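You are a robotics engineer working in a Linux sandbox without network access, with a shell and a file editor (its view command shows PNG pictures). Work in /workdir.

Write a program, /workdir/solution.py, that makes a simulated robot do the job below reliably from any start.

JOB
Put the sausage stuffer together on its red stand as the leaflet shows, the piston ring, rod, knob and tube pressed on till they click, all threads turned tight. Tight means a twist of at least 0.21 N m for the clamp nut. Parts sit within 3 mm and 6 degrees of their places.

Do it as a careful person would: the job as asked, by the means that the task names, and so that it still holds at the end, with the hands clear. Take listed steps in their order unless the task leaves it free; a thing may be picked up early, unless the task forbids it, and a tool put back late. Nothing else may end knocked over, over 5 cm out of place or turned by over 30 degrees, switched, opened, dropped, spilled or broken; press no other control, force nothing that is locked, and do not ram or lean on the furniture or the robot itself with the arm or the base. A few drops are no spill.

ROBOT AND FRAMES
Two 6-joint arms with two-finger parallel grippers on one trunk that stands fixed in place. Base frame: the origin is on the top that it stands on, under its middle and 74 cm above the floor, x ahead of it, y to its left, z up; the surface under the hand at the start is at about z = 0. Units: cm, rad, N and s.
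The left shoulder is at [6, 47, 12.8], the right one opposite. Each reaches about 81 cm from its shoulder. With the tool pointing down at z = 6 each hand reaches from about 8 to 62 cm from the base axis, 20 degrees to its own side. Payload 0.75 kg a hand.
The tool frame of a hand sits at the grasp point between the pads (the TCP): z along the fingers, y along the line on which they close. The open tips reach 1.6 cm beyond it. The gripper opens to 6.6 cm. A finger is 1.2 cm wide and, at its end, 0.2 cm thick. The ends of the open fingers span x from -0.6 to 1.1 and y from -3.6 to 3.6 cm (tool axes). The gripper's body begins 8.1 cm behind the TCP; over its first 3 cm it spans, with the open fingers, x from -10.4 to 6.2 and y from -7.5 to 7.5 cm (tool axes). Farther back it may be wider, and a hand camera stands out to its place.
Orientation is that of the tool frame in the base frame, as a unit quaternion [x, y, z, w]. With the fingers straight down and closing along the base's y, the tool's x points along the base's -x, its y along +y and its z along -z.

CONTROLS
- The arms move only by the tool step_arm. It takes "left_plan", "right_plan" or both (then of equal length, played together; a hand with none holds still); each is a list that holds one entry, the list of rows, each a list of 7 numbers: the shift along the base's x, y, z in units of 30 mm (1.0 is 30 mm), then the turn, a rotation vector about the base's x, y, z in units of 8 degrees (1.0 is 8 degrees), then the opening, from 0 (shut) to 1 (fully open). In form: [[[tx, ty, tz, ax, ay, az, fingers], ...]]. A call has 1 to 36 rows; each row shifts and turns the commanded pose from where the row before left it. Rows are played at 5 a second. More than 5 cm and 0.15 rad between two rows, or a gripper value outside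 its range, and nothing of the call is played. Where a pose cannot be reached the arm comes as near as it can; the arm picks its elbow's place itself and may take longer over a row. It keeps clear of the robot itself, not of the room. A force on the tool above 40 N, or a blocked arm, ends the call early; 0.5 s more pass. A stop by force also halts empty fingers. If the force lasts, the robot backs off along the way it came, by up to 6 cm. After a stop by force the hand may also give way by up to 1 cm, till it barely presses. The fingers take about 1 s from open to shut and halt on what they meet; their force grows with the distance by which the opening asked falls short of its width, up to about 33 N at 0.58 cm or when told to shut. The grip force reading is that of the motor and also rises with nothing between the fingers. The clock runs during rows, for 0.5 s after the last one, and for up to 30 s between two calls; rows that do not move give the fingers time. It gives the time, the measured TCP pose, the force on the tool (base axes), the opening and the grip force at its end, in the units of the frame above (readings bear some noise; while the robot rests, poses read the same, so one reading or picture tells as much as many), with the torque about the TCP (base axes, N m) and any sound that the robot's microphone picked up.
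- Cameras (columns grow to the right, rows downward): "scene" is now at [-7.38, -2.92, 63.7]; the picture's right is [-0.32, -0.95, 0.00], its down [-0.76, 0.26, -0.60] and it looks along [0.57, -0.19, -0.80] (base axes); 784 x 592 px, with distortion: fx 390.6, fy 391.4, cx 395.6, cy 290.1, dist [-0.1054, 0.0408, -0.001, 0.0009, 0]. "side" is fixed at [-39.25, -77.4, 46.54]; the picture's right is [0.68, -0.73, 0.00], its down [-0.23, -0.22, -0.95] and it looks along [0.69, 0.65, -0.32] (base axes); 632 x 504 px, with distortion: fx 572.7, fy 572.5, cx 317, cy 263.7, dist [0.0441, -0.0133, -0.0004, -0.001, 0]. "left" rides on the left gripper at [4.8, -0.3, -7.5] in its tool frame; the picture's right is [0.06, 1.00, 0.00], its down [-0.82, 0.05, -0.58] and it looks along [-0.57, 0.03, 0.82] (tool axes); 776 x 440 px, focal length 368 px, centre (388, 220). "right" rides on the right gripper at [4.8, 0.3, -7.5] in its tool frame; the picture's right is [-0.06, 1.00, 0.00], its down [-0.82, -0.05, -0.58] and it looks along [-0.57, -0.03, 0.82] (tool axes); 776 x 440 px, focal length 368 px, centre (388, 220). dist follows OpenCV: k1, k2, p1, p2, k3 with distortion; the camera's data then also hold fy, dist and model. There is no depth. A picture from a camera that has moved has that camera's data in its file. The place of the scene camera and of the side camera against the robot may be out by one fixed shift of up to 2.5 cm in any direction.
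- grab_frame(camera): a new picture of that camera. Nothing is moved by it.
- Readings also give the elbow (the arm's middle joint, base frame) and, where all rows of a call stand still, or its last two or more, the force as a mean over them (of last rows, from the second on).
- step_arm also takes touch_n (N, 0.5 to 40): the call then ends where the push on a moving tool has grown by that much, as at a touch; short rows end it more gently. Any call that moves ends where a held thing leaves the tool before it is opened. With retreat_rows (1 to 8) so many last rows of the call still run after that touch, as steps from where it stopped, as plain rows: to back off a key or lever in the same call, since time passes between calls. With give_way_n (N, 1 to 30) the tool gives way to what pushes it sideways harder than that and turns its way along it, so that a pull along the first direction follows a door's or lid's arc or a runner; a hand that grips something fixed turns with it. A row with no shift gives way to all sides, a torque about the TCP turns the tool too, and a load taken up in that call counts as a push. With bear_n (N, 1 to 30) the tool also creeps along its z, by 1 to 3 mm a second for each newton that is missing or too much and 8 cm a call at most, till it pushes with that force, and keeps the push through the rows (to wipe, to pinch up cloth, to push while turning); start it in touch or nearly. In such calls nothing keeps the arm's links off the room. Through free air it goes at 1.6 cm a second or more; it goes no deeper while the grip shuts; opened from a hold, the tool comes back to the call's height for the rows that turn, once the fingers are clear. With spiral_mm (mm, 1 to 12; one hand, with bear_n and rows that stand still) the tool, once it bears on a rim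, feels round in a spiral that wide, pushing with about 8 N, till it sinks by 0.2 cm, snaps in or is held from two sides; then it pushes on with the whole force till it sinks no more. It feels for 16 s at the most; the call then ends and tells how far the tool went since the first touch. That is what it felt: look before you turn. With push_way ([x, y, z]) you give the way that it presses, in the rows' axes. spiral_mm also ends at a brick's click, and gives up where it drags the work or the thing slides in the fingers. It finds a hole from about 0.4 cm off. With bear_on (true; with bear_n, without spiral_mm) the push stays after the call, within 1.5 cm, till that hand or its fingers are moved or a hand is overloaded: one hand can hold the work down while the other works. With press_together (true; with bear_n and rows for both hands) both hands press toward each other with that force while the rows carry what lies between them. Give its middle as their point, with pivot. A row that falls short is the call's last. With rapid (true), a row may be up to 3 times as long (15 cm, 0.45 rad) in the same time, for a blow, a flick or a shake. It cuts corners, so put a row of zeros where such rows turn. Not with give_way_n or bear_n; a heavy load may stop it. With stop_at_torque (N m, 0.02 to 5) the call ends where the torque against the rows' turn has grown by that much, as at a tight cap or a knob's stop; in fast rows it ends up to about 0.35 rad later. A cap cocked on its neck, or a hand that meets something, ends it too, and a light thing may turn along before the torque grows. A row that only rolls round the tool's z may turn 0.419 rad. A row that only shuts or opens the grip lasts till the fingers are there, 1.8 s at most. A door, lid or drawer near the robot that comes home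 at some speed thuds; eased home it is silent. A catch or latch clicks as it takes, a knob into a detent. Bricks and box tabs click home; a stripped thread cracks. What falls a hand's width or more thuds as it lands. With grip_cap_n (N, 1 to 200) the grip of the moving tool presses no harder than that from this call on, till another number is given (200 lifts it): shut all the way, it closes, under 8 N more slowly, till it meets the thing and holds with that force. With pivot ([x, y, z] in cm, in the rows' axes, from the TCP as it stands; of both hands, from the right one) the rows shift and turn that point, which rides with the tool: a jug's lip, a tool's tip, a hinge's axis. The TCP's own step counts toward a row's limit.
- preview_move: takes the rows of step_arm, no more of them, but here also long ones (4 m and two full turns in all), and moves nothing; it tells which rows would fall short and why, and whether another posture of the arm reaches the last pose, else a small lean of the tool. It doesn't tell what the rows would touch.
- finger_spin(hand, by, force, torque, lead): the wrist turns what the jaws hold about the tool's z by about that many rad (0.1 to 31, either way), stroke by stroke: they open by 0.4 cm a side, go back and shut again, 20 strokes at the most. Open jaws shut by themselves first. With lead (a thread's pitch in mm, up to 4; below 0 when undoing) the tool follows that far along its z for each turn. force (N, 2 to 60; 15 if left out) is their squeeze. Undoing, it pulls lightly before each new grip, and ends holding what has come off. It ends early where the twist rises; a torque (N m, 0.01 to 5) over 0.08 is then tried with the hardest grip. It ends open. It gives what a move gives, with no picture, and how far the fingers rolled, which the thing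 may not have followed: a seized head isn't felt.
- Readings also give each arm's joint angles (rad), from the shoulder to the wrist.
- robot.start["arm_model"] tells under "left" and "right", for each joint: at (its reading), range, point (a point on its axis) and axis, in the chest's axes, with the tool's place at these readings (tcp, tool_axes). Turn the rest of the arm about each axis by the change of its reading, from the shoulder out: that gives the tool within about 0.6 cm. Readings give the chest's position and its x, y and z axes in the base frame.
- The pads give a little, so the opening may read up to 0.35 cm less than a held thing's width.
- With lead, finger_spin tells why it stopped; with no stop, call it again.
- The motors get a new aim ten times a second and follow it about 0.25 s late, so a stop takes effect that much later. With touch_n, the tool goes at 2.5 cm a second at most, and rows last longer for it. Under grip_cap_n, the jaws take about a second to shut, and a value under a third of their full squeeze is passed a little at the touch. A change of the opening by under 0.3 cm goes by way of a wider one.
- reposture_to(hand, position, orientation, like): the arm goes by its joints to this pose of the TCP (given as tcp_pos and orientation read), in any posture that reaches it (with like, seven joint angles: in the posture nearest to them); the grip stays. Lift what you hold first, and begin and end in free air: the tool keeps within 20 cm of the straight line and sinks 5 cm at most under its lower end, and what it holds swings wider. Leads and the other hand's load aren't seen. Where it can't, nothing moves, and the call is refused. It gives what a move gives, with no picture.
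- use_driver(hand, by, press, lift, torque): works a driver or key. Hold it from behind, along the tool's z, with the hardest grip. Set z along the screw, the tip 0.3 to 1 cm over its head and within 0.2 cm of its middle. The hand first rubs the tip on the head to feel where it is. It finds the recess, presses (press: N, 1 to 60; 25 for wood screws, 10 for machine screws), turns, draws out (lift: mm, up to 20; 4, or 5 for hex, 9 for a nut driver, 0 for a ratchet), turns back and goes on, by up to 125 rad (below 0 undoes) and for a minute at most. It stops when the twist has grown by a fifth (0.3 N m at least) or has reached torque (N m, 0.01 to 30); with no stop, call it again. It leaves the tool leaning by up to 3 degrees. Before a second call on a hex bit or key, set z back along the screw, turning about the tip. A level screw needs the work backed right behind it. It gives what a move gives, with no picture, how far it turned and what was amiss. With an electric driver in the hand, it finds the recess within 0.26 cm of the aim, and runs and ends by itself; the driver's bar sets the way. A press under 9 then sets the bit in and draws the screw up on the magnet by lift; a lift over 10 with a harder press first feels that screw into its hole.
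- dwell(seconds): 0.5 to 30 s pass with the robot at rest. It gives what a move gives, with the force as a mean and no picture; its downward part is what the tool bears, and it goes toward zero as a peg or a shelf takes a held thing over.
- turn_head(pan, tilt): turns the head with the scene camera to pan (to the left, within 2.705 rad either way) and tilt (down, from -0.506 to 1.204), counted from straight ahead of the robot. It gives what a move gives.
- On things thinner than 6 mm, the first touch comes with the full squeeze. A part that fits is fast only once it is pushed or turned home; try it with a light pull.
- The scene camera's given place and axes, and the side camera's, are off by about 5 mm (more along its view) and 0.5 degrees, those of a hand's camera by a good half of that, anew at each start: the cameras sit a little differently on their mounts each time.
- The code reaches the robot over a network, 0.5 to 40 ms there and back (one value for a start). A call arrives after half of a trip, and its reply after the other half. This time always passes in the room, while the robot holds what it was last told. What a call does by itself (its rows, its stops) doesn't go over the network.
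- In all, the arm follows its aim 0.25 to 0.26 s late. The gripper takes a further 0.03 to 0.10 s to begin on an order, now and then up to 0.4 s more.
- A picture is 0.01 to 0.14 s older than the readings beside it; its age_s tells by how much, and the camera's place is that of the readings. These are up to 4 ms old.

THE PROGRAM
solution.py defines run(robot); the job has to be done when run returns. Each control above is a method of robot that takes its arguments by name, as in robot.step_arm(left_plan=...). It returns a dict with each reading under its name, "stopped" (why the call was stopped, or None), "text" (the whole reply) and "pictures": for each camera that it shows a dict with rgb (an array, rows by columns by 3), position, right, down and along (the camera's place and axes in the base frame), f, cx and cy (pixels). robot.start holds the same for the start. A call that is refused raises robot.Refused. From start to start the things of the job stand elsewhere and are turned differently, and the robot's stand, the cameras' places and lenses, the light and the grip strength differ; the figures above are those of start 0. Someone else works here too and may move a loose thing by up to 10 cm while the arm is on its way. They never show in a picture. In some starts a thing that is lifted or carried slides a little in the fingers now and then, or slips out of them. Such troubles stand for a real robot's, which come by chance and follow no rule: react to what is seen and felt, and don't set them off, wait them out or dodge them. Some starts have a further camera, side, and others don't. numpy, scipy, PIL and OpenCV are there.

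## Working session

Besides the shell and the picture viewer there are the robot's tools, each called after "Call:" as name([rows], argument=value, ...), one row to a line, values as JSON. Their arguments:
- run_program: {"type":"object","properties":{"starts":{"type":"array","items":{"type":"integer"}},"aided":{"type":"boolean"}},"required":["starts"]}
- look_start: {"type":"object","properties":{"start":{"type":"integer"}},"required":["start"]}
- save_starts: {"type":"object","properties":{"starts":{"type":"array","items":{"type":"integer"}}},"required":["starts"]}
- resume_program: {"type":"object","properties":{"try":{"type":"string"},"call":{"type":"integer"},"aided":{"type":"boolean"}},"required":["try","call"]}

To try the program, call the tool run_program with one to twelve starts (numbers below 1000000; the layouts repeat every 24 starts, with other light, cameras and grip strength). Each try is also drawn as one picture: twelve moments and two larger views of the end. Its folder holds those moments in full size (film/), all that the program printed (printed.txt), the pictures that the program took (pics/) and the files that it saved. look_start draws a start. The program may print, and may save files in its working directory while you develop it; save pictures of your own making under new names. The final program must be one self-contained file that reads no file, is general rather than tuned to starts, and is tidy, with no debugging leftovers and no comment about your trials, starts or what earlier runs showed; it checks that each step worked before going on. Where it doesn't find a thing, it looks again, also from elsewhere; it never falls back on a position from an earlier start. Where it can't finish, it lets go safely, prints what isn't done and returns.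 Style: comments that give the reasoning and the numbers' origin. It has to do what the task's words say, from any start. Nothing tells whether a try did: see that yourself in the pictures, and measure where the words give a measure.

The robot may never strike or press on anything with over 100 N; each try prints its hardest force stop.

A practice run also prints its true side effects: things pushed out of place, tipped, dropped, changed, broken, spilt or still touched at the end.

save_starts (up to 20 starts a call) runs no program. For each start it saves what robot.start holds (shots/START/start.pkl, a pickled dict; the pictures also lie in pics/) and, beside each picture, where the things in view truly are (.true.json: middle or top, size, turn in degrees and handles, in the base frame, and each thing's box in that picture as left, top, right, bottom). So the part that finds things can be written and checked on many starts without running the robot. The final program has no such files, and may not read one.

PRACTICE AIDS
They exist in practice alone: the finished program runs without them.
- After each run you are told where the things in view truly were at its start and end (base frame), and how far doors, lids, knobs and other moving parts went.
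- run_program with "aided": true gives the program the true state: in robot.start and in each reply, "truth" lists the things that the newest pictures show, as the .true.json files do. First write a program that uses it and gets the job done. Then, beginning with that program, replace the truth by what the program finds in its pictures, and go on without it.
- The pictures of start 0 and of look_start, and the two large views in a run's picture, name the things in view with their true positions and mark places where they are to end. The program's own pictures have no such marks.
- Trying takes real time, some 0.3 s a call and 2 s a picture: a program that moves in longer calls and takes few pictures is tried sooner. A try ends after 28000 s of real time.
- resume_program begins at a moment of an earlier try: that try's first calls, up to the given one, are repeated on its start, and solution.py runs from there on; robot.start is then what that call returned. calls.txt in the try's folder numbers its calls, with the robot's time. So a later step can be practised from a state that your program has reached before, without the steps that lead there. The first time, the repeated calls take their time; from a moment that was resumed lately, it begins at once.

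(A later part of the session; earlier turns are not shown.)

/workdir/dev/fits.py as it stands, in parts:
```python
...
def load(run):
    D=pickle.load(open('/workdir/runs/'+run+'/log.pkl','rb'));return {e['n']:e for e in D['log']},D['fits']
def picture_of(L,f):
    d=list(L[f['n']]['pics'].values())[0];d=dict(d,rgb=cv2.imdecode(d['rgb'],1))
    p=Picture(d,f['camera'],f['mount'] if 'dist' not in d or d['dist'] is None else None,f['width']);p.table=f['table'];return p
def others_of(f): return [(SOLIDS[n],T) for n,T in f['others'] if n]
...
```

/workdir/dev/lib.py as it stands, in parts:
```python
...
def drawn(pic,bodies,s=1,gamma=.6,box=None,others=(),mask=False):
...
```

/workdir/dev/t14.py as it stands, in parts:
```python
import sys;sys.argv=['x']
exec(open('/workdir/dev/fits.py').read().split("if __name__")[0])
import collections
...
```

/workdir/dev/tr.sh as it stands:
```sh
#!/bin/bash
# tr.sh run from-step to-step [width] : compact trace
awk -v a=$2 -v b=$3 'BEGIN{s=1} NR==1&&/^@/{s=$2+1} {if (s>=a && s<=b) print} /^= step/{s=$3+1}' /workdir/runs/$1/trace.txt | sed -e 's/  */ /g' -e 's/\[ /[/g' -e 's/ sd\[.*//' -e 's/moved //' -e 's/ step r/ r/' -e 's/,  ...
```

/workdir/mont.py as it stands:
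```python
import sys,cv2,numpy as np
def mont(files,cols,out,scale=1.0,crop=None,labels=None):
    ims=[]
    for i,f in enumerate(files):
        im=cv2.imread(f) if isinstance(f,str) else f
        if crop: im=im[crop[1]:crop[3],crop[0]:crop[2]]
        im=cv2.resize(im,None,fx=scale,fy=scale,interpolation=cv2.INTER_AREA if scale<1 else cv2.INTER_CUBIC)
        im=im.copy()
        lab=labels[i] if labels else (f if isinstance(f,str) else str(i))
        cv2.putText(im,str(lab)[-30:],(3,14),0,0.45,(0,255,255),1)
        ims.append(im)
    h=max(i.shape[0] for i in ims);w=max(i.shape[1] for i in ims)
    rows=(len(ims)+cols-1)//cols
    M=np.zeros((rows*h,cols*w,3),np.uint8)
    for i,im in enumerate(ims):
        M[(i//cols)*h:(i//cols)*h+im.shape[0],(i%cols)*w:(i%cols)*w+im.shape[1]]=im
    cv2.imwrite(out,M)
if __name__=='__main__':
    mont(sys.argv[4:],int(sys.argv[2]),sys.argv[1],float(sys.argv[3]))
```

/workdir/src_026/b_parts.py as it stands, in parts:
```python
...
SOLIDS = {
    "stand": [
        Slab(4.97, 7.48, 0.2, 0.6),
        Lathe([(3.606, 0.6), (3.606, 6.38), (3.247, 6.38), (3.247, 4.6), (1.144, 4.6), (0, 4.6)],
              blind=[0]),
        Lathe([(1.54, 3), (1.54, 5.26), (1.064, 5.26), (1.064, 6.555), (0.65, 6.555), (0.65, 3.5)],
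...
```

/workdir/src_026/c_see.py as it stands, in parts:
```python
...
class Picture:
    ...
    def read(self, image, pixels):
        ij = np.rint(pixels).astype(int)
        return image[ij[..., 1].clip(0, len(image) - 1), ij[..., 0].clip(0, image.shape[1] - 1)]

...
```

```bash
cd /workdir && cat src/c_see.py; cat dev/hunts.py dev/state.py
```

```text
# ---------------------------------------------------------------- pictures

class Picture:
    """One picture, the pose of its camera, and the maps that the searches read."""

    def __init__(self, data, camera=None, mount=None, opening=None):
        self.rgb = data["rgb"]
        given = np.array([data["right"], data["down"], data["along"]]).T
        self.camera = pose(data["position"], given) if camera is None else camera
        self.focal = np.array([data["f"], data.get("fy", data["f"])])
        self.centre = np.array([data["cx"], data["cy"]]) - 0.5
        self.dist = data.get("dist")
        # The square root evens out the grain between dark and bright places.
        self.fine = cv2.GaussianBlur(16 * np.sqrt(self.rgb.astype(np.float32) + 4), (0, 0), 0.7)
        logs = np.log(cv2.GaussianBlur(self.rgb.astype(np.float32), (0, 0), 1.0) + 6)
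        self.hue = logs @ np.float32([[0, 1, 0], [1, -1, -1], [0, 0, 1]])  # see COLOURS
        self.table = np.zeros(3)
        self.open = np.zeros(self.rgb.shape[:2], np.uint8)
        self.open[4:-4, 4:-4] = 1
        if mount is not None:
            self.mask_fingers(mount, opening)

    def mask_fingers(self, mount, opening):
        """Close the wedge behind each finger's outline, and the finger's base below it."""
        fingers = np.zeros_like(self.open)
        for side in (-1, 1):
            tip, heel, inner, outer = finger_corners(opening, side)
            base = np.array([3.0, side * (opening / 2 + 1.0), -5.2])
            wedge = [tip, heel, inner, base, outer + 0.8 * (outer - tip)]
            wedge, base = [self.pixels(put(inv(mount), p)) for p in (wedge, [base, base + [0, side, 0]])]
            far = [wedge[k] + 900 * unit(wedge[k] - wedge[k0]) for k, k0 in ((2, 1), (4, 0))]
            for corners in [wedge[0], wedge[1], *far], [base[0], base[0] + 30 * (base[1] - base[0]), far[0]]:
                cv2.fillConvexPoly(fingers, cv2.convexHull(np.int32(np.round(corners))), 1)
        self.open[cv2.dilate(fingers, np.ones((9, 9), np.uint8)) > 0] = 0

    def pixels(self, seen):
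        """Pixels of points given in the camera's own frame; far outside for those behind it."""
        xy = np.clip(seen[..., :2] / np.maximum(seen[..., 2:], 0.1), -50, 50)
        if self.dist is not None:
            k1, k2, p1, p2, k3 = self.dist
            x, y = xy[..., 0], xy[..., 1]
            rr = np.minimum(x * x + y * y, 2.5)
            skew = np.stack([2 * p1 * x * y + p2 * (rr + 2 * x * x),
                             2 * p2 * x * y + p1 * (rr + 2 * y * y)], -1)
            xy = xy * (1 + rr * (k1 + rr * (k2 + rr * k3)))[..., None] + skew
        return np.where(seen[..., 2:] > 0.1, xy * self.focal + self.centre, -1e3)

    def project(self, points):
        return self.pixels(put(inv(self.camera), points))

    def read(self, image, pixels):
        ij = np.rint(pixels).astype(int)
        return image[ij[..., 1].clip(0, len(image) - 1), ij[..., 0].clip(0, image.shape[1] - 1)]

    def shows(self, points, bodies):
        """Which points are in view: not behind a finger or one of the (solids, pose) bodies."""
        eye = self.camera[:3, 3]
        seen = self.read(self.open, self.project(points)) > 0
        rays, reach = unit(points - eye), norm(points - eye, axis=1)
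        for solids, T in bodies:
            for solid in solids:
                i = np.flatnonzero(seen)
                seen[i] = solid.hit(put(inv(T), eye), rays[i] @ T[:3, :3]) > reach[i] - 0.06
        return seen

    def outline(self, solids, T, others=()):
        """The body's visible edge samples: points, and their normals in the picture."""
        eye = put(inv(T), self.camera[:3, 3])
        points, ways = (np.vstack(v) for v in zip(*(s.edges(eye) for s in solids)))
        points, ways = put(T, points), unit(ways) @ T[:3, :3].T
        seen = self.shows(points, [(solids, T), *others])
        points, ways = points[seen], ways[seen]
        along = unit(self.project(points + 0.01 * ways) - self.project(points))
        return points, along[:, ::-1] * [-1, 1]

    def nearest_edges(self, pixels, normals, reach):
        """Along each normal: sub-pixel offset and strength of the best edge within reach."""
        steps = np.arange(-reach - 1, reach + 1.01, 0.5)
        profile = 0
        for aside in (-1, 0, 1):
            line = (pixels + aside * normals[:, ::-1] * [-1, 1])[:, None] + steps[:, None] * normals[:, None]
            profile += cv2.remap(self.fine, line.astype(np.float32), None, cv2.INTER_LINEAR,
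                                 borderMode=cv2.BORDER_REPLICATE) / 3
        strength, steps = contrast(profile[:, 2:] - profile[:, :-2]), steps[2:-2]
        before, here, after = strength[:, :-2], strength[:, 1:-1], strength[:, 2:]
        merit = here * (here >= before) * (here > after) * np.exp(-(steps / reach) ** 2)
        best = np.arange(len(pixels)), merit.argmax(1)
        bend = np.minimum(before[best] - 2 * here[best] + after[best], -1e-6)
        offset = steps[best[1]] + np.clip(0.25 * (before[best] - after[best]) / bend, -0.5, 0.5)
        return offset, here[best] * (merit[best] > 0)

    def support(self, solids, T, others, twists):
        """For each of these twists of the body, how well its outline lies on blurred edges."""
        points, normals = self.outline(solids, T, others)
        pixels = self.project(points + twists[:, None, :3] + np.cross(twists[:, None, 3:], points - T[:3, 3]))
        blurred = cv2.GaussianBlur(self.fine, (0, 0), 1.5)
        change = sum(self.read(slope, pixels) * normals[:, [k]]
                     for k, slope in enumerate(np.gradient(blurred, axis=(1, 0))))
        return (np.minimum(contrast(change), 2.5) * self.read(self.open, pixels)).sum(1)

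    def evidence(self, solids, T, others, reach):
        """What the edges say about a twist of the body: information matrix, pull, and the
        share of its visible outline that lies on an edge of the picture."""
        points, normals = self.outline(solids, T, others)
        if len(points) < 8:
            return np.zeros((6, 6)), np.zeros(6), 0.0
        pixels = self.project(points)
        offset, strength = self.nearest_edges(pixels, normals, reach)
        slide = np.stack([((self.project(points + 0.01 * e) - pixels) * normals).sum(1) / 0.01
                          for e in EYE[:3, :3]], 1)
        J = np.c_[slide, np.cross(points - T[:3, 3], slide)]
        # A clear edge is good to 0.7 px; faint ones (grain is about 2) and far ones count less.
        weight = np.clip((strength - 2) / 8, 0, 1) / (1 + (offset / (0.3 * reach)) ** 2) / 0.7 ** 2
        share = np.mean((strength > 3.5) & (np.abs(offset) < 1.2))
        return J.T @ (J * weight[:, None]), J.T @ (weight * offset), share


def contrast(change):
    """Size of a change of colour; hue counts double, as shadows and gloss leave it alone."""
    grey = change.mean(-1)
    return np.sqrt(grey ** 2 + 4 * ((change - grey[..., None]) ** 2).sum(-1))


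def spread(shift, turn_degrees, axes=EYE):
    """Covariance of a twist from its standard deviations along the given axes."""
    sigma = np.r_[np.broadcast_to(shift, 3), np.radians(np.broadcast_to(turn_degrees, 3))]
    return in_axes(axes) @ np.diag(sigma ** 2) @ in_axes(axes).T


def fit(pictures, solids, guess, doubt, others=(), reaches=(8, 6, 4, 3, 2.5, 2), start=None):
    """Pull a body onto the edges in the pictures, held to `guess` by the covariance `doubt`.

    Returns its pose, the best share of outline that any picture confirms, and the covariance.
    """
    T, prior = guess if start is None else start, inv(doubt)
    for reach in reaches:
        information, pull, shares = zip(*(p.evidence(solids, T, others, reach) for p in pictures))
        covariance = inv(sum(information) + prior)
        T = nudge(T, covariance @ (sum(pull) + prior @ twist_to(guess, T)))
    return T, max(shares), covariance


def seek(picture, solids, guess, doubt, others):
    """Fit a body that may lie too far from the guess for the nearest edges to be its own:
    start from the best of many poses within the doubt. Returns its pose and share."""
    twists = np.random.default_rng(0).normal(size=(1500, 6)) @ np.linalg.cholesky(doubt).T
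    best = twists[np.argsort(-picture.support(solids, guess, others, twists))[:4]]
    starts = [guess] + [nudge(guess, twist) for twist in best]
    fits = [fit([picture], solids, guess, doubt, others, (6, 5, 4, 3, 2, 2), start) for start in starts]
    return max(fits, key=lambda f: f[1])[:2]


exec(open('/workdir/dev/lib.py').read())
import time
def hunts(pat='026_start*'):
    for f in sorted(glob.glob(f'/workdir/runs/{pat}/hunt*.pkl')):
        r=pickle.load(open(f,'rb'))
        if not r['views'] or r['seen'] is None: continue
        r['id']=f.split('start')[1].replace('/hunt','.').replace('.pkl','');k=r['kind']=kind_of(r['name'])
        c=r['stand'][:3,3];ct=min([np.array([x, y, 0]) for x in (35.9, 30.9) for y in (-20.78, -15.78)], key=lambda q: norm(q-c))
        tr={(tuple(t["centre"]), t["tilt"]) for v in r["views"] for t in v["truth"] if NAMES.get(t["name"]) == k}
        tr=[(np.array(a)-ct+c,b) for a,b in tr]
        r['true']=[t for t in tr if t[0][2]>-1 and not any(kind_of(n)==k and norm(T[:2,3]-t[0][:2])<1.2 for n,T in r['parts'].items())]
        r['others']=[(SOLIDS[kind_of(n)],T) for n,T in r['parts'].items()]+[(SOLIDS['stand'],r['stand'])]
        yield r
def pics(r,n=3):
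    out=[]
    for v in r['views'][:n]:
        p=Picture(dict(v['data'],rgb=cv2.imdecode(v['data']['rgb'],1)),v['camera'],v['mount'],v['width']);p.table=v['table'];out.append(p)
    return out
def error(r,T):
    m=(T@middle_of(r['kind']))[:3,3];tilt=np.degrees(np.arccos(np.clip(T[2,2],-1,1)))
    if not r['true']: return 99,99
    t=min(r['true'],key=lambda t:norm(t[0]-m));d=abs(t[1]-tilt)
    if r['kind'] in SYMMETRIC: d=min(d,abs(180-t[1]-tilt))
    if r['kind']=='tube': d=min(d,abs(180-t[1]-tilt)) 
    return norm(t[0]-m),d
# state.py: load a saved Job state offline
exec(open('/workdir/dev/lib.py').read())
class U(pickle.Unpickler):
    def persistent_load(s,k): return None if k=='robot' else globals()[k]
def state(run,k):
    n,step,d=U(open(f'/workdir/runs/{run}/state{k}.pkl','rb')).load()
    j=Job.__new__(Job);j.__dict__=d;return j
```

```bash
cd /workdir && cat > /tmp/s1.py <<'E'
import glob,re,collections
import numpy as np
D=collections.defaultdict(list)
for f in sorted(glob.glob('runs/02[3-7]_start*/trace.txt')):
    for l in open(f):
        if l.startswith(('> hunt','= step 2')): break
        m=re.match(r'\s+search (\w+) in (\d+): (.*)',l)
        if m:
            c=re.findall(r'(\d\.\d\d)\[\s*([-\d.]+)\s+([-\d.]+)',m.group(3))
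            c=[(float(a),float(x),float(y)) for a,x,y in c]
            if not c: D[m.group(1)].append((0,0,f));continue
            second=max([a for a,x,y in c[1:] if np.hypot(x-c[0][1],y-c[0][2])>8],default=0)
            D[m.group(1)].append((c[0][0],second,f))
for k,v in D.items():
    a=np.array([x[:2] for x in v]);print(k,len(a),'best lowest',np.sort(a[:,0])[:6],'second highest',np.sort(a[:,1])[::-1][:5])
E
python /tmp/s1.py; grep -h "^HUNT" runs/027_start1{33,35,37,39,40,41}/trace.txt | cut -c1-160; cat dev/exp_drop.py
```

```text
barrel 50 best lowest [0.39 0.39 0.4  0.41 0.41 0.42] second highest [0. 0. 0. 0. 0.]
yoke 50 best lowest [0.54 0.56 0.56 0.59 0.61 0.61] second highest [0.13 0.   0.   0.   0.  ]
tube 50 best lowest [0.56 0.6  0.61 0.64 0.65 0.66] second highest [0.29 0.26 0.25 0.25 0.24]
seal 50 best lowest [0.47 0.54 0.56 0.63 0.64 0.65] second highest [0. 0. 0. 0. 0.]
ring 50 best lowest [0.44 0.51 0.56 0.58 0.59 0.6 ] second highest [0.18 0.16 0.08 0.   0.  ]
rod 50 best lowest [0.28 0.32 0.32 0.36 0.36 0.36] second highest [0.28 0.22 0.17 0.12 0.11]
piston 50 best lowest [0.46 0.51 0.6  0.6  0.62 0.64] second highest [0.11 0.07 0.   0.   0.  ]
knob 50 best lowest [0.52 0.54 0.57 0.63 0.64 0.64] second highest [0.23 0.21 0.21 0.2  0.19]
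bush 50 best lowest [0.43 0.47 0.48 0.51 0.59 0.6 ] second highest [0.33 0.32 0.32 0.3  0.3 ]
nut 100 best lowest [0.46 0.55 0.57 0.58 0.59 0.61] second highest [0.85 0.85 0.84 0.83 0.82]
HUNT seal 27 views truth ([6.6, 1.3, 0.7], 10) found None None
HUNT seal 27 views truth ([6.6, 1.3, 0.7], 10) found None None
HUNT seal 27 views truth ([-1.0, 0.4, 4.9], 0) found None None
HUNT seal 27 views truth ([-1.0, 0.4, 4.9], 0) found None None
HUNT seal 27 views truth ([-0.8, -0.4, 4.9], 0) found None None
HUNT seal 27 views truth ([-0.8, -0.4, 4.9], 0) found None None
HUNT seal 27 views truth ([0.3, -0.5, 4.9], 0) found None None
HUNT seal 27 views truth ([0.3, -0.5, 4.9], 0) found None None
HUNT seal 20 views truth ([14.8, -3.3, 1.7], 151) found [15.3 -3.8  1.6] 28
HUNT piston 3 views truth ([-0.4, -0.0, 6.8], 0) found [ 0.2 -0.3  7. ] 2
HUNT yoke 3 views truth ([-16.5, 5.5, 0.6], 0) found [-15.9   5.5   0.6] 0
HUNT bush 3 views truth ([-0.5, 0.3, 18.7], 0) found [ 0.1  0.1 18.7] 2
HUNT nut 2 27 views truth ([-31.3, 7.8, -73.2], 0) ([-0.6, -5.2, 19.7], 0) found None None
HUNT nut 2 27 views truth ([-31.3, 7.8, -73.2], 0) ([-0.6, -5.2, 19.7], 0) found None None
HUNT rod 3 views truth ([7.9, -23.4, 8.3], 0) found [ 4.7 13.9  0.6] 90
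HUNT seal 9 views truth ([-7.0, -21.5, 1.8], 21) found [ -7.7 -21.4   1.9] 20
HUNT piston 3 views truth ([0.4, -0.1, 6.8], 0) found [-0.1 -0.   7. ] 1
HUNT ring 3 views truth ([0.4, -23.3, 2.1], 0) found [ -0.3 -23.2   2.1] 0
HUNT ring 3 views truth ([9.4, -15.1, 0.4], 180) found [  8.9 -15.1   0.4] 0
HUNT rod 9 views truth ([9.5, -22.1, 8.3], 4) found [  8.2 -22.3   8.3] 0
HUNT rod 3 views truth ([-10.0, 1.2, 0.6], 90) found [-10.5   1.4   0.5] 90
HUNT yoke 26 views truth ([0.5, -0.1, 18.2], 0) found None None
HUNT yoke 3 views truth ([0.5, -0.1, 18.2], 0) found [-0.1  0.1 18.2] 1
HUNT bush 26 views truth ([10.6, -1.8, 1.1], 3) found None None
HUNT bush 26 views truth ([10.6, -1.8, 1.1], 3) found None None


# ======== experiment: let parts fall on purpose (not part of the final program)
_ORDER = ["seal", "piston", "ring", "yoke", "bush", "nut 1", "nut 2", "knob", "tube"]
_X = {"todo": None, "n": 0}
_carry = Job.carry_to
def _carry2(self, T):
    import sys
    if _X["todo"] is None:
        _X["dice"] = np.random.default_rng(int(abs(self.stand[0, 3]) * 1e6) % 100000)
        _X["todo"] = _PLAN(_X["dice"])
    name, arm = self.held[0], self.arm
    if sys._getframe(1).f_code.co_name != "bring" or name not in _X["todo"]:
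        return _carry(self, T)
    _X["todo"].remove(name)
    u, send = _X["dice"].uniform(0.25, 1.25), arm.send
    def drop():
        arm.opening = self.opening + 0.8 if self.opening < 5.8 else 6.6
        arm.play([np.zeros(6)] * 8); arm.start_over()
        print(f"DROP {name} u {u:.2f} at {(inv(self.stand) @ arm.pose @ self.held[1])[:3, 3]}")
        raise Dropped("let fall on purpose")
    def cut(aims):
        del arm.send
        send(aims[:max(1, int(u * len(aims)))]); drop()
    if u < 1: arm.send = cut
    _carry(self, T); drop()
Job.carry_to = _carry2
_over = Job.overhead
def _over2(self, point, turn, *a):
    out = _over(self, point, turn, *a)
    if out and _X.get("rec") is not None:
        p = out[0]; tr = _LOG[-1]["r"].get("truth") or []
        _X["rec"]["views"].append(dict(data=dict(_LOG[-1]["pics"]["right"]), camera=p.camera, mount=self.arm.calibration.mount, width=self.arm.width, table=p.table, truth=tr))
    return out
Job.overhead = _over2
_hunt = Job.hunt
def _hunt2(self, name):
    _X["n"] += 1
    rec = _X["rec"] = dict(name=name, seen=self.last_seen.get(name), views=[], parts=dict(self.parts), stand=self.stand, posts=dict(self.room.posts), foot=self.room.leaflet_foot)
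    try:
        if _X.get("material"):
            for turn in 0, 70, -70: self.overhead(np.r_[self.last_seen[name], 0], turn)
            raise Stuck("material only")
        _hunt(self, name)
    finally:
        _X["rec"] = None; rec["found"] = self.parts.get(name)
        _pk.dump(rec, open(f"hunt{_X['n']}.pkl", "wb"))
        c = self.stand[:3, 3]
        tr = {str((np.round(np.array(t["centre"]) - c, 1).tolist(), t["tilt"])) for v in rec["views"] for t in v["truth"] if _NAMES.get(t["name"]) == kind_of(name)}
        F = rec["found"]
        print(f"HUNT {name} {len(rec['views'])} views truth {' '.join(tr)} found", None if F is None else ((F @ middle_of(kind_of(name)))[:3, 3] - c).round(1), None if F is None else round(np.degrees(np.arccos(np.clip(F[2, 2], -1, 1)))))
Job.hunt = _hunt2
```

```bash
cd /workdir && dev/tr.sh 027_start141 5 9 200 | grep -v "fit loose" | grep -v sight_stand | grep -v " r4 " | grep -v "^ #.* r[0-9]" | grep -v "fit search_askew" | grep -v "search [a-z]* in\|askew [a-z]* in" | awk '!/pic truth/ || last!~/pic truth/ {print} {last=$0}' | head -170
```

```text
> pick [ring 2.5]
 #99 pic truth [(ring [-0.1 -23.22 2.1] 0 89.0)]
 fit confirm ring share 0.78 mm[2.26 0.49 1.73] deg[-0.08 -0.18 0. ] at[0.16 -23.16 1.91] axis[-0.17 0.07]
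mount ring: something is in the hands way
> hunt [ring]
 #107 pic truth [(ring [-0.1 -23.22 2.1] 0 89.0)]
HUNT ring 3 views truth ([0.4 -23.3 2.1] 0) found [-0.3 -23.2 2.1] 0
> pick [ring 2.5]
 #113 pic truth [(ring [-0.1 -23.22 2.1] 0 89.0)]
 fit confirm ring share 0.75 mm[0.17 -0.17 1.69] deg[-0.06 -0.26 -0.05] at[0.13 -23.19 1.95] axis[-0.29 0.07]
 settled [-0.81 -0.82 -0.88]
> bring [4 5.6]
 #118 pic truth [(ring [-0.1 -23.02 4.5] 1 89.0) (believed [0.2 -23.07 4.6])]
 fit firm ring share 0.67 mm[-0.64 0.03 1.43] deg[0.08 0.01 -0.08] at[0.14 -23.07 4.39] axis[0.11 0.08]
DROP ring u 0.27 at [5.56 -20.24 11.52]
mount ring: let fall on purpose
> hunt [ring]
 #122 pic truth [(ring [8.9 -15.02 0.4] 180 -129.0)]
HUNT ring 3 views truth ([9.4 -15.1 0.4] 180) found [8.9 -15.1 0.4] 0
> pick [ring 2.5]
 #128 pic truth [(ring [8.9 -15.02 0.4] 180 -129.0)]
 fit confirm ring share 0.79 mm[0.16 -0.4 1.04] deg[-0.06 -0.31 0.02] at[9.19 -14.95 0.15] axis[-0.33 0.05]
 settled [-0.27 -0.18 -0.3 ]
> bring [4 5.6]
 #133 pic truth [(ring [8.9 -15.02 2.8] 180 -129.0) (believed [9.1 -14.95 2.86])]
 fit firm ring share 0.74 mm[0.55 0.02 1.31] deg[0.04 0.02 -0.12] at[9.15 -14.95 2.65] axis[-0.31 -0.21]
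 settled [0.16 -0.97 0.3 ]
> enter [0.76 piston]
 #137 pic truth [(ring [-0.2 -0.02 10.3] 179 -16.0) (believed [-0.2 -0.0 10.35])]
 fit firm ring share 0.74 mm[-0.23 0.54 1.25] deg[-0.03 0.05 -0.12] at[-0.2 0. 10. ] axis[0.38 -0.09]
 settled [-0.05 0.48 -0.44]
 lower to -0.09: 0.03 aside(base) [0.43 -0.26 0. ]
> press []
> let_go []
 #145 pic truth [(ring [-0.1 -0.02 6.4] 180 -17.0)]
 fit check ring share 0.72 mm[-0.07 -0.19 0.66] deg[0.07 -0.01 0. ] at[-0.14 -0.03 6.1 ] axis[-0.05 -0.01]
 fit check piston share 0.81 mm[0.02 -0.05 -1.1 ] deg[-0.12 0.26 0. ] at[-0.14 -0.02 5.19] axis[-0.61 -0.67]
= step 5 (mount ring) done at call 145
> pick [rod 5]
 #147 pic truth [(rod [9.0 -22.02 8.3] 4 100.0)]
 fit confirm rod share 0.00 mm[0. 0. 0.] deg[0. 0. 0.] at[2.95 6.63 0.6 ] axis[11.81 56.07]
 fit confirm rod share 0.00 mm[0. 0. 0.] deg[0. 0. 0.] at[2.95 6.63 0.6 ] axis[11.81 56.07]
mount rod: the rod has been moved
> hunt [rod]
 #150 pic truth [(rod [9.0 -22.02 8.3] 4 100.0)]
HUNT rod 9 views truth ([9.5 -22.1 8.3] 4) found [8.2 -22.3 8.3] 0
> pick [rod 5]
 #168 pic truth [(rod [9.0 -22.02 8.3] 4 100.0)]
 fit confirm rod share 0.72 mm[4.15 1.68 7.06] deg[-0.67 1.1 -0.26] at[9.03 -22.02 1.51] axis[1.08 0.77]
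 settled [0.51 -0.48 0.5 ]
> bring [5.5 3]
 #177 pic truth [(rod [9.2 -21.92 13.1] 4 95.0) (believed [9.19 -21.89 13.5])]
 fit firm rod share 0.26 mm[-1.42 0.23 0.59] deg[0.12 0.32 -0.04] at[8.86 -21.97 6.06] axis[1.77 0.69]
 SLID rod mm[-9.82 -0.22 -1.03] deg[0.42 -6.61 0.68]
 settled [0.24 1.19 -1.94]
> enter [1.55 piston]
 #181 pic truth [(rod [0.1 0.28 19.6] 7 158.0) (believed [-0.1 0.07 19.78])]
 fit firm rod share 0.78 mm[0.08 0.27 -0.17] deg[0.06 -0.01 0. ] at[-0.11 0.07 12.26] axis[0.13 0.17]
 SLID rod mm[-12.05 -0.09 4.88] deg[0.17 -8.98 0.54]
 settled [-0.12 0.07 0.76]
 lower to 0.70: 1.19 aside(base) [-0.65 3.16 -0. ]
 lower to 2.55: 2.24 aside(base) [-1.88 1.01 0. ]
 #189 pic truth [(rod [-0.1 0.78 17.8] 3 160.0) (believed [-0.37 0.12 16.61])]
 fit firm rod share 0.79 mm[-0.33 1.22 -2.57] deg[0.08 -0.36 -0.47] at[-0.44 0.22 8.85] axis[-0.05 0.1 ]
 SLID rod mm[9.82 -2.32 -0.77] deg[0.87 1.91 0.3 ]
 settled [1.25 -1.67 0.13]
 lower to 0.70: 1.27 aside(base) [0.44 4.69 -0.01]
 lower to 2.55: 2.45 aside(base) [-0.67 0.34 0. ]
 #203 pic truth [(rod [0.1 1.38 17.9] 3 159.0) (believed [-0.24 0.07 16.76])]
 fit firm rod share 0.89 mm[-0.62 -0.19 0.18] deg[-0.01 0.37 -0. ] at[-0.32 0.01 9.28] axis[0.57 0.37]
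 fit check piston share 0.16 mm[-2.1 0.04 0.14] deg[-0.14 0.15 0. ] at[-0.4 -0. 5.08] axis[-0.34 -0.54]
 settled [0.71 -0.3 -0.31]
 lower to 0.70: 1.54 aside(base) [0.36 1.99 -0. ]
 lower to 2.55: 2.44 aside(base) [-1.42 0.83 0. ]
 #217 pic truth [(rod [0.1 1.48 17.9] 4 159.0) (believed [-0.26 0.09 16.76])]
 fit firm rod share 0.89 mm[-0.89 -0.32 -0.23] deg[-0.11 0.5 -0.05] at[-0.33 0.05 9.22] axis[0.42 0.3 ]
 SLID rod mm[1.66 1.87 -8.1 ] deg[-0.96 -0.12 0.07]
 settled [-0.59 1.33 0.98]
 lower to 0.70: 1.20 aside(base) [-0.19 2.64 -0. ]
 lower to 2.55: 1.88 aside(base) [-2.31 -1. 0. ]
 #231 pic truth [(rod [0.0 1.38 17.4] 3 158.0) (believed [-0.35 0.03 16.25])]
 fit firm rod share 0.94 mm[0.34 -0.43 0.13] deg[-0.16 -0.2 0.06] at[-0.42 -0.11 8.76] axis[0.67 0.91]
 settled [0.45 -1.24 -0.01]
 lower to 0.70: 1.23 aside(base) [-0.87 4.58 -0. ]
 lower to 2.55: 2.33 aside(base) [-1.18 1.3 0. ]
 #245 pic truth [(rod [0.0 1.38 17.8] 3 158.0) (believed [-0.3 0.05 16.64])]
 fit firm rod share 0.96 mm[0.44 -0.65 0.18] deg[-0.23 -0.26 0.09] at[-0.31 0.03 9.15] axis[0.08 0.11]
 SLID rod mm[1.65 -0.05 -0.61] deg[0.09 0.47 0.16]
 fit check piston share 0.13 mm[-2.49 -0.67 0.13] deg[-0.14 0.16 0. ] at[-0.44 -0.07 5.2 ] axis[-0.36 -0.6 ]
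 settled [0.01 -0.16 -0.46]
 lower to 0.70: 1.20 aside(base) [-0.63 3.92 0. ]
 lower to 2.55: 2.36 aside(base) [-1.5 0.25 0. ]
 #250 pic truth [(rod [0.1 1.48 17.9] 2 158.0) (believed [-0.25 0.07 16.79])]
 fit firm rod share 0.97 mm[-0.28 -0.38 0.28] deg[-0.12 0.12 -0.05] at[-0.31 0.02 9.32] axis[0.37 0.21]
 settled [-0.22 0.44 -0.15]
 lower to 0.70: 1.25 aside(base) [-0.22 3.69 -0. ]
 lower to 2.55: 2.33 aside(base) [-0.67 0.73 0. ]
 #254 pic truth [(rod [0.0 1.58 17.8] 1 158.0) (believed [-0.32 0.1 16.7])]
 fit firm rod share 0.95 mm[-0.56 -0.53 0.4 ] deg[-0.17 0.23 -0.13] at[-0.36 0.06 9.22] axis[0.17 0.24]
 SLID rod mm[3.2 0.04 -1.55] deg[0.01 0.87 0.1 ]
 settled [-0.25 0.39 -0.56]
 lower to 0.70: 1.34 aside(base) [-1.11 4.66 -0. ]
 lower to 2.55: 2.46 aside(base) [-1.27 1.13 0. ]
 #260 pic truth [(rod [0.1 1.68 17.8] 1 158.0) (believed [-0.25 0.04 16.9])]
 fit firm rod share 0.98 mm[-0.36 -0.19 0.24] deg[-0.06 0.15 -0.11] at[-0.3 -0.01 9.43] axis[0.24 0.28]
 fit check piston share 0.10 mm[-3.21 0.53 0.04] deg[-0.07 -0. -0. ] at[-0.52 0.03 5.14] axis[-0.49 -0.62]
 settled [-0.27 -0.44 0.81]
 lower to 0.70: 1.34 aside(base) [0.08 4.49 -0. ]
 lower to 2.55: 2.31 aside(base) [-1.43 1.87 0. ]
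 #264 pic truth [(rod [0.1 1.88 17.7] 2 158.0) (believed [-0.31 0.26 16.69])]
 fit firm rod share 0.97 mm[-0.47 -0.26 -0.66] deg[-0.09 0.19 -0.13] at[-0.34 0.25 9.1 ] axis[0.19 0.03]
 SLID rod mm[3.66 0.34 -1.72] deg[-0.15 1.02 0.13]
 settled [-0.14 0.08 -1.01]
 lower to 0.70: 1.37 aside(base) [0.01 4.23 -0. ]
 lower to 2.55: 2.19 aside(base) [-2.06 1.76 0. ]
 #269 pic truth [(rod [0.0 1.88 17.5] 2 158.0) (believed [-0.45 0.12 16.57])]
 fit firm rod share 0.96 mm[-0.25 -0.09 0.78] deg[-0.01 0.09 -0.09] at[-0.52 0.09 9.14] axis[0.43 0.16]
 SLID rod mm[1.4 -0.91 0.75] deg[0.42 0.5 -0.35]
 settled [-0.02 -0.22 0.39]
 lower to 0.70: 1.27 aside(base) [-0.03 4.33 -0. ]
 lower to 2.55: 2.20 aside(base) [-0.96 1.35 0. ]
 #275 pic truth [(rod [0.3 1.98 17.6] 3 158.0) (believed [-0.14 0.19 16.61])]
 fit firm rod share 0.95 mm[0.04 -0.06 -0.05] deg[-0.02 -0.02 0.03] at[-0.19 0.11 9.1 ] axis[0.42 0.6 ]
 SLID rod mm[2.34 1.46 -4.17] deg[-0.63 0.48 0.75]
 fit check piston share 0.11 mm[1.19 5.26 -0.04] deg[-0.13 0.03 -0. ] at[-0.09 0.52 5.13] axis[-0.46 -0.57]
 settled [-0.05 0.46 -0.17]
 lower to 0.70: 1.50 aside(base) [0.03 5.87 -0. ]
 lower to 2.55: 2.42 aside(base) [-2.22 1.87 0. ]
mount rod: the rod doesnt go in
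> lay_down []
 #281 pic truth [(rod [-10.3 8.78 12.3] 5 -60.0) (believed [-8.86 9.92 11.44])]
 fit firm rod share 0.95 mm[0. -0. -0.04] deg[-0. 0. -0.] at[-8.84 9.85 3.94] axis[-0.14 0.51]
 SLID rod mm[-18.33 -1.23 14.89] deg[0.59 -0.51 0.1 ]
> pick [rod 5]
 #286 pic truth [(rod [-10.5 1.28 0.6] 90 -43.0)]
 fit confirm rod share 0.00 mm[0. 0. 0.] deg[0. 0. 0.] at[-8.56 9.59 0. ] axis[0. 0.]
 fit confirm rod share 0.11 mm[4.6 2.31 -0.85] deg[13.47 3.31 -0.02] at[-8.1 9.83 -0.09] axis[3.52 -13.28]
mount rod: the rod has been moved
> hunt [rod]
 #288 pic truth [(rod [-10.5 1.28 0.6] 90 -43.0)]
HUNT rod 3 views truth ([-10.0 1.2 0.6] 90) found [-10.5 1.4 0.5] 90
> pick [rod 5]
 settled [-0.49 -0.11 -0.41]
 #296 pic truth [(rod [-10.5 1.28 0.6] 90 -43.0)]
 fit confirm rod share 0.92 mm[1.19 0.44 1.84] deg[0.04 -0.04 -0.18] at[-5.31 6.75 0.69] axis[-39.32 -41.67]
 settled [0.38 -1.06 -0.55]
> bring [5.5 3]
 #302 pic truth [(rod [-10.5 1.58 5.5] 90 -43.0) (believed [-10.28 1.6 5.48])]
 fit firm rod share 0.78 mm[-1.1 -0.15 3.99] deg[1.16 -0.89 0.08] at[-5.24 7.04 5.83] axis[-39.28 -41.7 ]
 SLID rod mm[-0.68 0.31 -2.38] deg[-0.02 -0.61 0.16]
> enter [1.55 piston]
 #305 pic truth [(rod [-0.2 -0.12 20.0] 1 -93.0) (believed [-0.18 0.0 19.94])]
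 fit firm rod share 0.93 mm[-0.14 0.06 -0.42] deg[0.05 0. 0. ] at[-0.15 0.02 12.4 ] axis[-0.36 -0.11]
 settled [0.21 -0.12 -0.43]
 lower to 0.70: 1.51 aside(base) [-2.21 0.66 0. ]
 lower to 2.55: 2.27 aside(base) [0.23 -0.69 0. ]
 #312 pic truth [(rod [0.2 -0.12 16.8] 6 -97.0) (believed [-0.02 0.0 16.6])]
 fit firm rod share 0.80 mm[1.61 0.36 -1.08] deg[0.2 -0.81 -0. ] at[0.1 -0. 9.04] axis[-0.39 0.13]
 SLID rod mm[-13.84 -0.9 0.36] deg[0.35 -5.99 0.35]
 settled [0.5 -0.02 1.16]
 lower to 0.70: 0.65 aside(base) [-0.39 0.08 -0. ]
 lower to 0.00: 0.03 aside(base) [-0.76 -0.05 -0. ]
> press []
 lower to -0.20: -0.14 aside(base) [-0.74 0.06 -0. ]
 lower to -0.50: -0.54 aside(base) [-0.51 0.23 -0. ]
 lower to -0.80: -0.76 aside(base) [-0.31 0.38 -0. ]
 lower to -1.10: -0.96 aside(base) [-0.22 0. -0. ]
> let_go []
 #322 pic truth [(rod [0.0 0.08 14.4] 0 -98.0)]
 fit check rod share 0.81 mm[1.05 0.84 0.5 ] deg[-0.25 -0.16 -0. ] at[0.03 0.11 6.95] axis[-0.17 0.28]
```

```bash
cd /workdir && cat dev/fits.py; cat dev/lib.py
```

```text
# fits.py RUN NAME [who] [box] [scale] [cols]: draw logged fits
exec(open('/workdir/dev/lib.py').read())
def load(run):
    D=pickle.load(open('/workdir/runs/'+run+'/log.pkl','rb'));return {e['n']:e for e in D['log']},D['fits']
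def picture_of(L,f):
    d=list(L[f['n']]['pics'].values())[0];d=dict(d,rgb=cv2.imdecode(d['rgb'],1))
    p=Picture(d,f['camera'],f['mount'] if 'dist' not in d or d['dist'] is None else None,f['width']);p.table=f['table'];return p
def others_of(f): return [(SOLIDS[n],T) for n,T in f['others'] if n]
if __name__=='__main__':
    a=sys.argv+[None]*5;ims=[]
    for run in a[1].split(','):
        L,F=load(run)
        for f in F:
            if f['name'] in a[2].split(',') and f['n'] and (a[3] in (None,'all') or f['who'] in a[3].split(',') or str(f['n']) in a[3].split(',')):
                p=picture_of(L,f);im=drawn(p,[(SOLIDS[f['name']],f['T'])],int(a[5] or 1),box=int(a[4]) if a[4] and a[4]!='0' else None,others=others_of(f))
                cv2.putText(im,f"{run[4:]} #{f['n']} {f['who']} {f['share']:.2f}",(3,14),0,.45,(0,255,0));ims.append(im)
    c=int(a[6] or 2);ims+=[ims[0]*0]*(-len(ims)%c)
    cv2.imwrite('/workdir/v/a.png',np.vstack([np.hstack(ims[i:i+c]) for i in range(0,len(ims),c)]))
import glob,pickle,sys,os
sys.path.insert(0,'/workdir')
from mont import mont
for _f in sorted(glob.glob('/workdir/src/*.py')): exec(compile(open(_f).read(),_f,'exec'))
from scipy.spatial.transform import Rotation as Ro
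np.set_printoptions(precision=2,suppress=True,linewidth=200)
def drawn(pic,bodies,s=1,gamma=.6,box=None,others=(),mask=False):
    im=(255*(pic.rgb[...,::-1]/255.)**gamma).astype(np.uint8)
    if mask: im[...,0][pic.open==0]=160
    im=cv2.resize(im,None,fx=s,fy=s,interpolation=cv2.INTER_CUBIC);U=[]
    for k,(so,T) in enumerate(bodies):
        P,n=pic.outline(so,T,[b for j,b in enumerate(bodies) if j!=k]+list(others));u=pic.project(P);U.append(u)
        for v in u: cv2.circle(im,tuple(np.round((v+.5)*s-.5).astype(int)),1 if s>2 else 0,((255,255,0),(0,255,255),(255,0,255))[k%3],-1)
    if box is not None:
        if np.isscalar(box): c=pic.project(bodies[0][1][:3,3]) if not len(U[0]) else (U[0].min(0)+U[0].max(0))/2;box=(int(c[0]),int(c[1]),box,box)
        im=cv2.getRectSubPix(im,(2*box[2]*s,2*box[3]*s),(box[0]*s-.5,box[1]*s-.5))
    return im
NAMES={'base seal':'seal','stuffer barrel':'barrel','piston':'piston','yoke bar':'yoke','guide bush':'bush','piston ring':'ring','push rod':'rod','clamp nut':'nut','palm knob':'knob','stuffing tube':'tube'}
def true_pose(t):
    if t['name']=='stuffing tube': return shifted(*t['centre'])@turned(z=t['yaw']-90)@turned(y=t['tilt'])@shifted(z=-5)
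    return shifted(*t['centre'][:2],t['foot_top_z'][0])@turned(z=t['yaw'])
def true_bodies(truth): return [(NAMES[t['name']],true_pose(t)) for t in truth if t['name'] in NAMES]
```

```bash
cd /workdir && cat > /tmp/f1.py <<'E'
import sys;sys.argv=['x']
__name__='m'
exec(open('/workdir/dev/fits.py').read())
L,F=load('027_start141');ims=[]
for n in 168,177,181,189,203,254:
    f=[f for f in F if f['n']==n and f['name']=='rod'][-1 if n!=168 else 0]
    ff=[f for f in F if f['n']==n and f['name']=='rod']
    f=max(ff,key=lambda f:f['share'])
    p=picture_of(L,f);im=drawn(p,[(SOLIDS['rod'],f['T'])],1,others=others_of(f));cv2.putText(im,f"#{n} {f['who']} {f['share']:.2f}",(3,14),0,.45,(0,255,0));ims.append(im)
cv2.imwrite('v/a.png',np.vstack([np.hstack(ims[i:i+2]) for i in range(0,6,2)]))
E
python /tmp/f1.py
```

```text
(no output)
```

View /workdir/v/a.png

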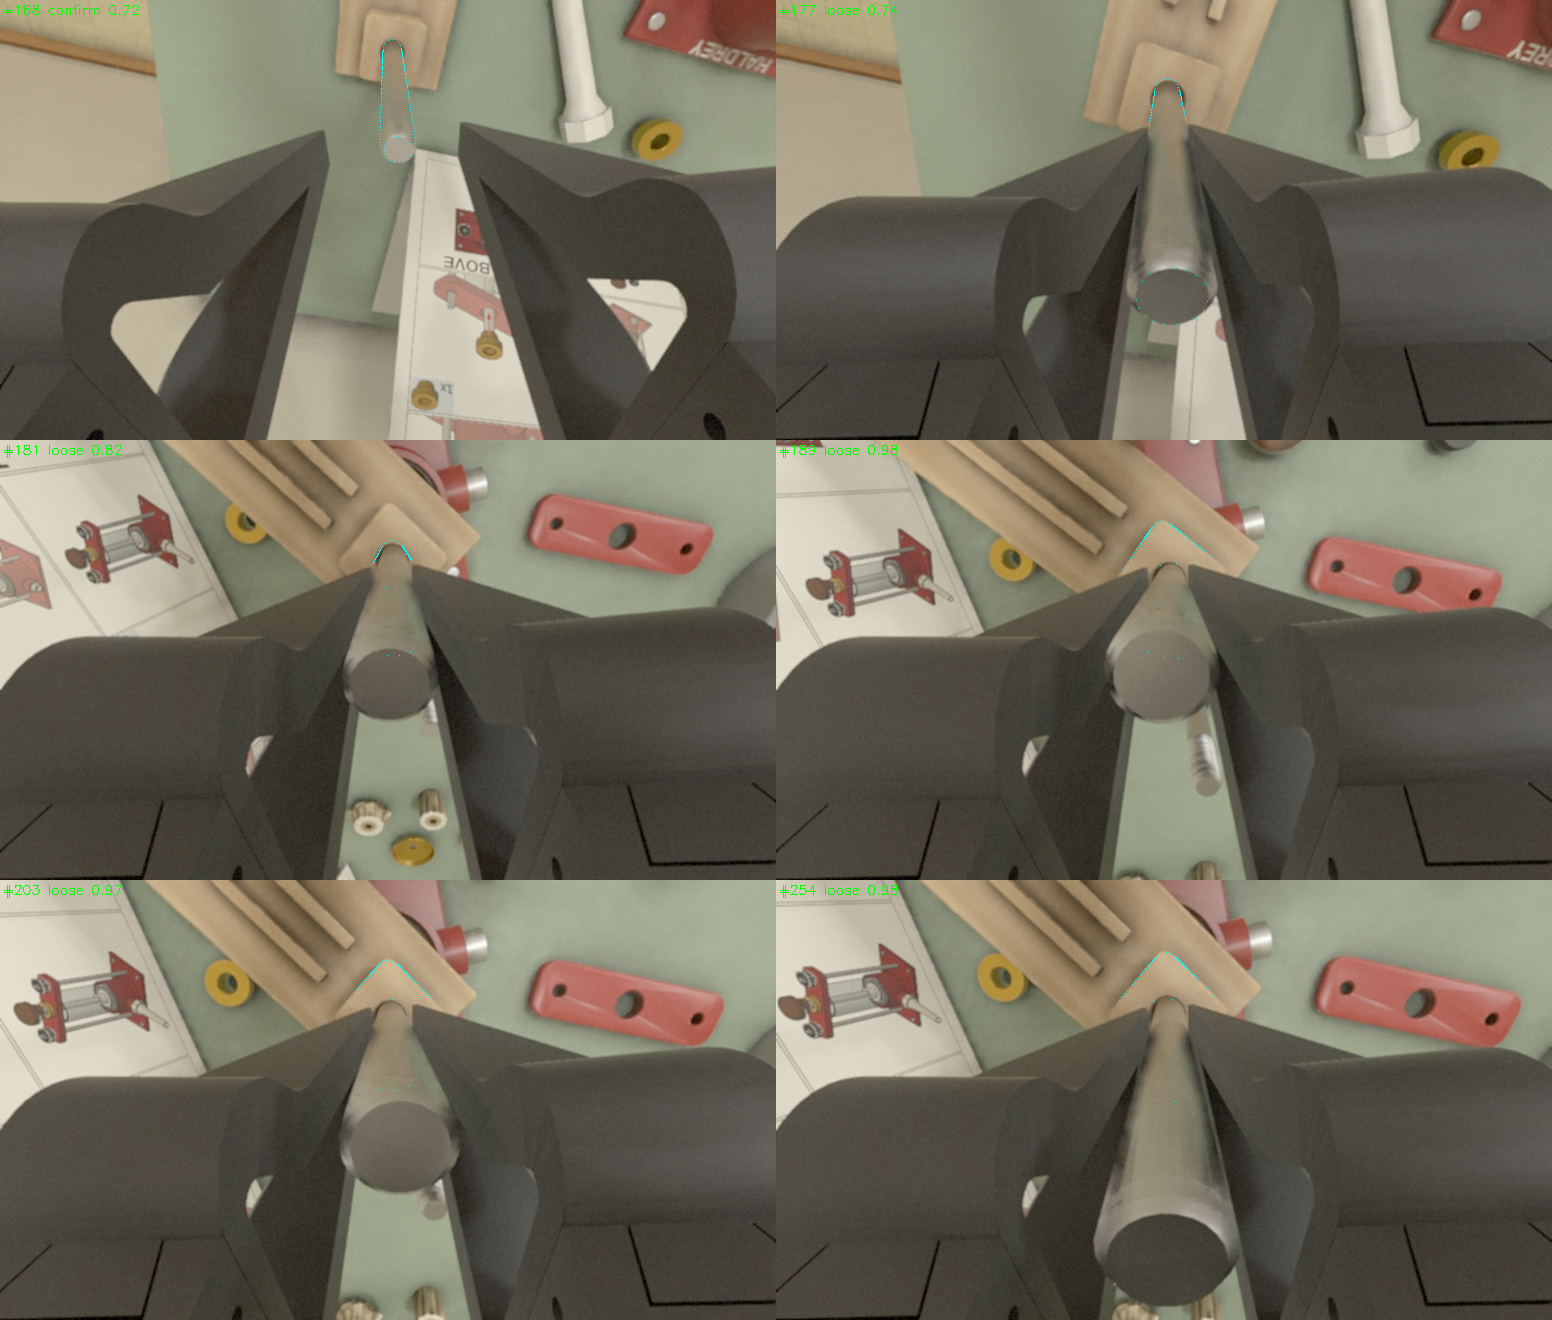

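```bash
cd /workdir && for r in runs/0{1[5-9],2[0-5]}_start*; do grep -H -E "^(mount|run_down|tighten|survey|calibrate|leave|centre)" $r/trace.txt 2>/dev/null | sed -e 's/.*start//' -e 's/.trace.txt//' | uniq -c ; done | cut -c1-110 | tail -70; dev/tr.sh 027_start141 3 4 200 | grep -E "truth|DROP|mount|HUNT" | head -30
```

```text
      8 100:mount bush: there is no clear way for the arm
      5 105:mount barrel: something is in the hand's way
      2 105:mount barrel: the barrel doesn't go in
      1 105:mount barrel: the barrel needs another grip
      1 102:mount bush: the bush doesn't go home
      1 102:mount bush: the bush doesn't go in
      1 102:mount bush: the bush doesn't go home
      8 103:mount barrel: there is no clear way for the arm
      8 103:leave: there is no clear way for the arm
      1 104:mount knob: the knob has been moved
      1 105:mount seal: the seal could not be gripped
      1 107:mount ring: something is in the hand's way
      3 107:mount ring: the ring doesn't click
      1 107:mount barrel: the barrel doesn't go in
      1 107:mount barrel: the barrel has shifted in the fingers
      1 107:mount barrel: the barrel needs another grip
      1 107:tighten nut 2: there is nothing between the fingers
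      1 108:mount knob: the knob has been moved
      1 110:mount piston: there is nothing between the fingers
      1 110:mount nut 2: the nut 2 has been moved
      1 110:mount tube: the tube needs another grip
      1 110:mount tube: the tube doesn't click
      2 102:mount bush: the bush has been moved
      1 102:run_down nut 2: nut 2 hasn't gone down its thread
      1 110:mount tube: the tube needs another grip
      1 112:mount ring: the ring has shifted in the fingers
      1 112:mount bush: the bush has been moved
      1 112:mount tube: the tube has been moved
      1 113:mount nut 1: the nut 1 has shifted in the fingers
      1 115:mount ring: there is nothing between the fingers
      9 115:mount ring: the ring is nowhere to be seen
      1 116:mount bush: the bush doesn't go home
      1 117:mount tube: the tube needs another grip
      2 118:mount nut 2: the nut 2 has been moved
      1 119:mount piston: the piston has been moved
      1 119:mount barrel: the barrel has been moved
 #37 pic truth [(seal [-9.4 -23.12 2.0] 0 89.0)]
 #42 pic truth [(seal [-9.3 -23.02 4.4] 1 89.0) (believed [-9.12 -23.13 4.47])]
DROP seal u 0.71 at [-0.7 -7.29 23.83]
mount seal: let fall on purpose
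 #46 pic truth [(seal [-7.5 -21.42 1.8] 21 84.0)]
 #48 pic truth [(seal [-7.5 -21.42 1.8] 21 84.0)]
 #50 pic truth [(seal [-7.5 -21.42 1.8] 21 84.0)]
 #52 pic truth [(seal [-7.5 -21.42 1.8] 21 84.0)]
 #54 pic truth [(seal [-7.5 -21.42 1.8] 21 84.0)]
 #56 pic truth [(seal [-7.5 -21.42 1.8] 21 84.0)]
 #58 pic truth [(seal [-7.5 -21.42 1.8] 21 84.0)]
 #60 pic truth [(seal [-7.5 -21.42 1.8] 21 84.0)]
 #62 pic truth [(seal [-7.5 -21.42 1.8] 21 84.0)]
HUNT seal 9 views truth ([-7.0 -21.5 1.8] 21) found [-7.7 -21.4 1.9] 20
 #64 pic truth [(seal [-7.5 -21.42 1.8] 21 84.0)]
 #69 pic truth [(seal [-7.7 -21.32 4.3] 21 84.0) (believed [-7.49 -21.42 4.44])]
 #73 pic truth [(seal [0.0 0.08 9.5] 1 38.0) (believed [0.01 0.03 9.42])]
 #78 pic truth [(seal [0.0 -0.02 4.9] 0 37.0)]
= step 3 (mount seal) done at call 78
 #80 pic truth [(piston [-0.7 21.88 1.7] 0 18.0)]
 #86 pic truth [(piston [-0.9 21.88 4.2] 0 18.0) (believed [-1.0 21.74 4.05])]
DROP piston u 1.19 at [-0.23 -0. 8.9 ]
mount piston: let fall on purpose
 #93 pic truth [(piston [-0.1 -0.02 6.8] 0 17.0)]
 #95 pic truth [(piston [-0.1 -0.02 6.8] 0 17.0)]
 #97 pic truth [(piston [-0.1 -0.02 6.8] 0 17.0)]
HUNT piston 3 views truth ([0.4 -0.1 6.8] 0) found [-0.1 -0. 7. ] 1
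= step 4 (mount piston) done at call 97
```

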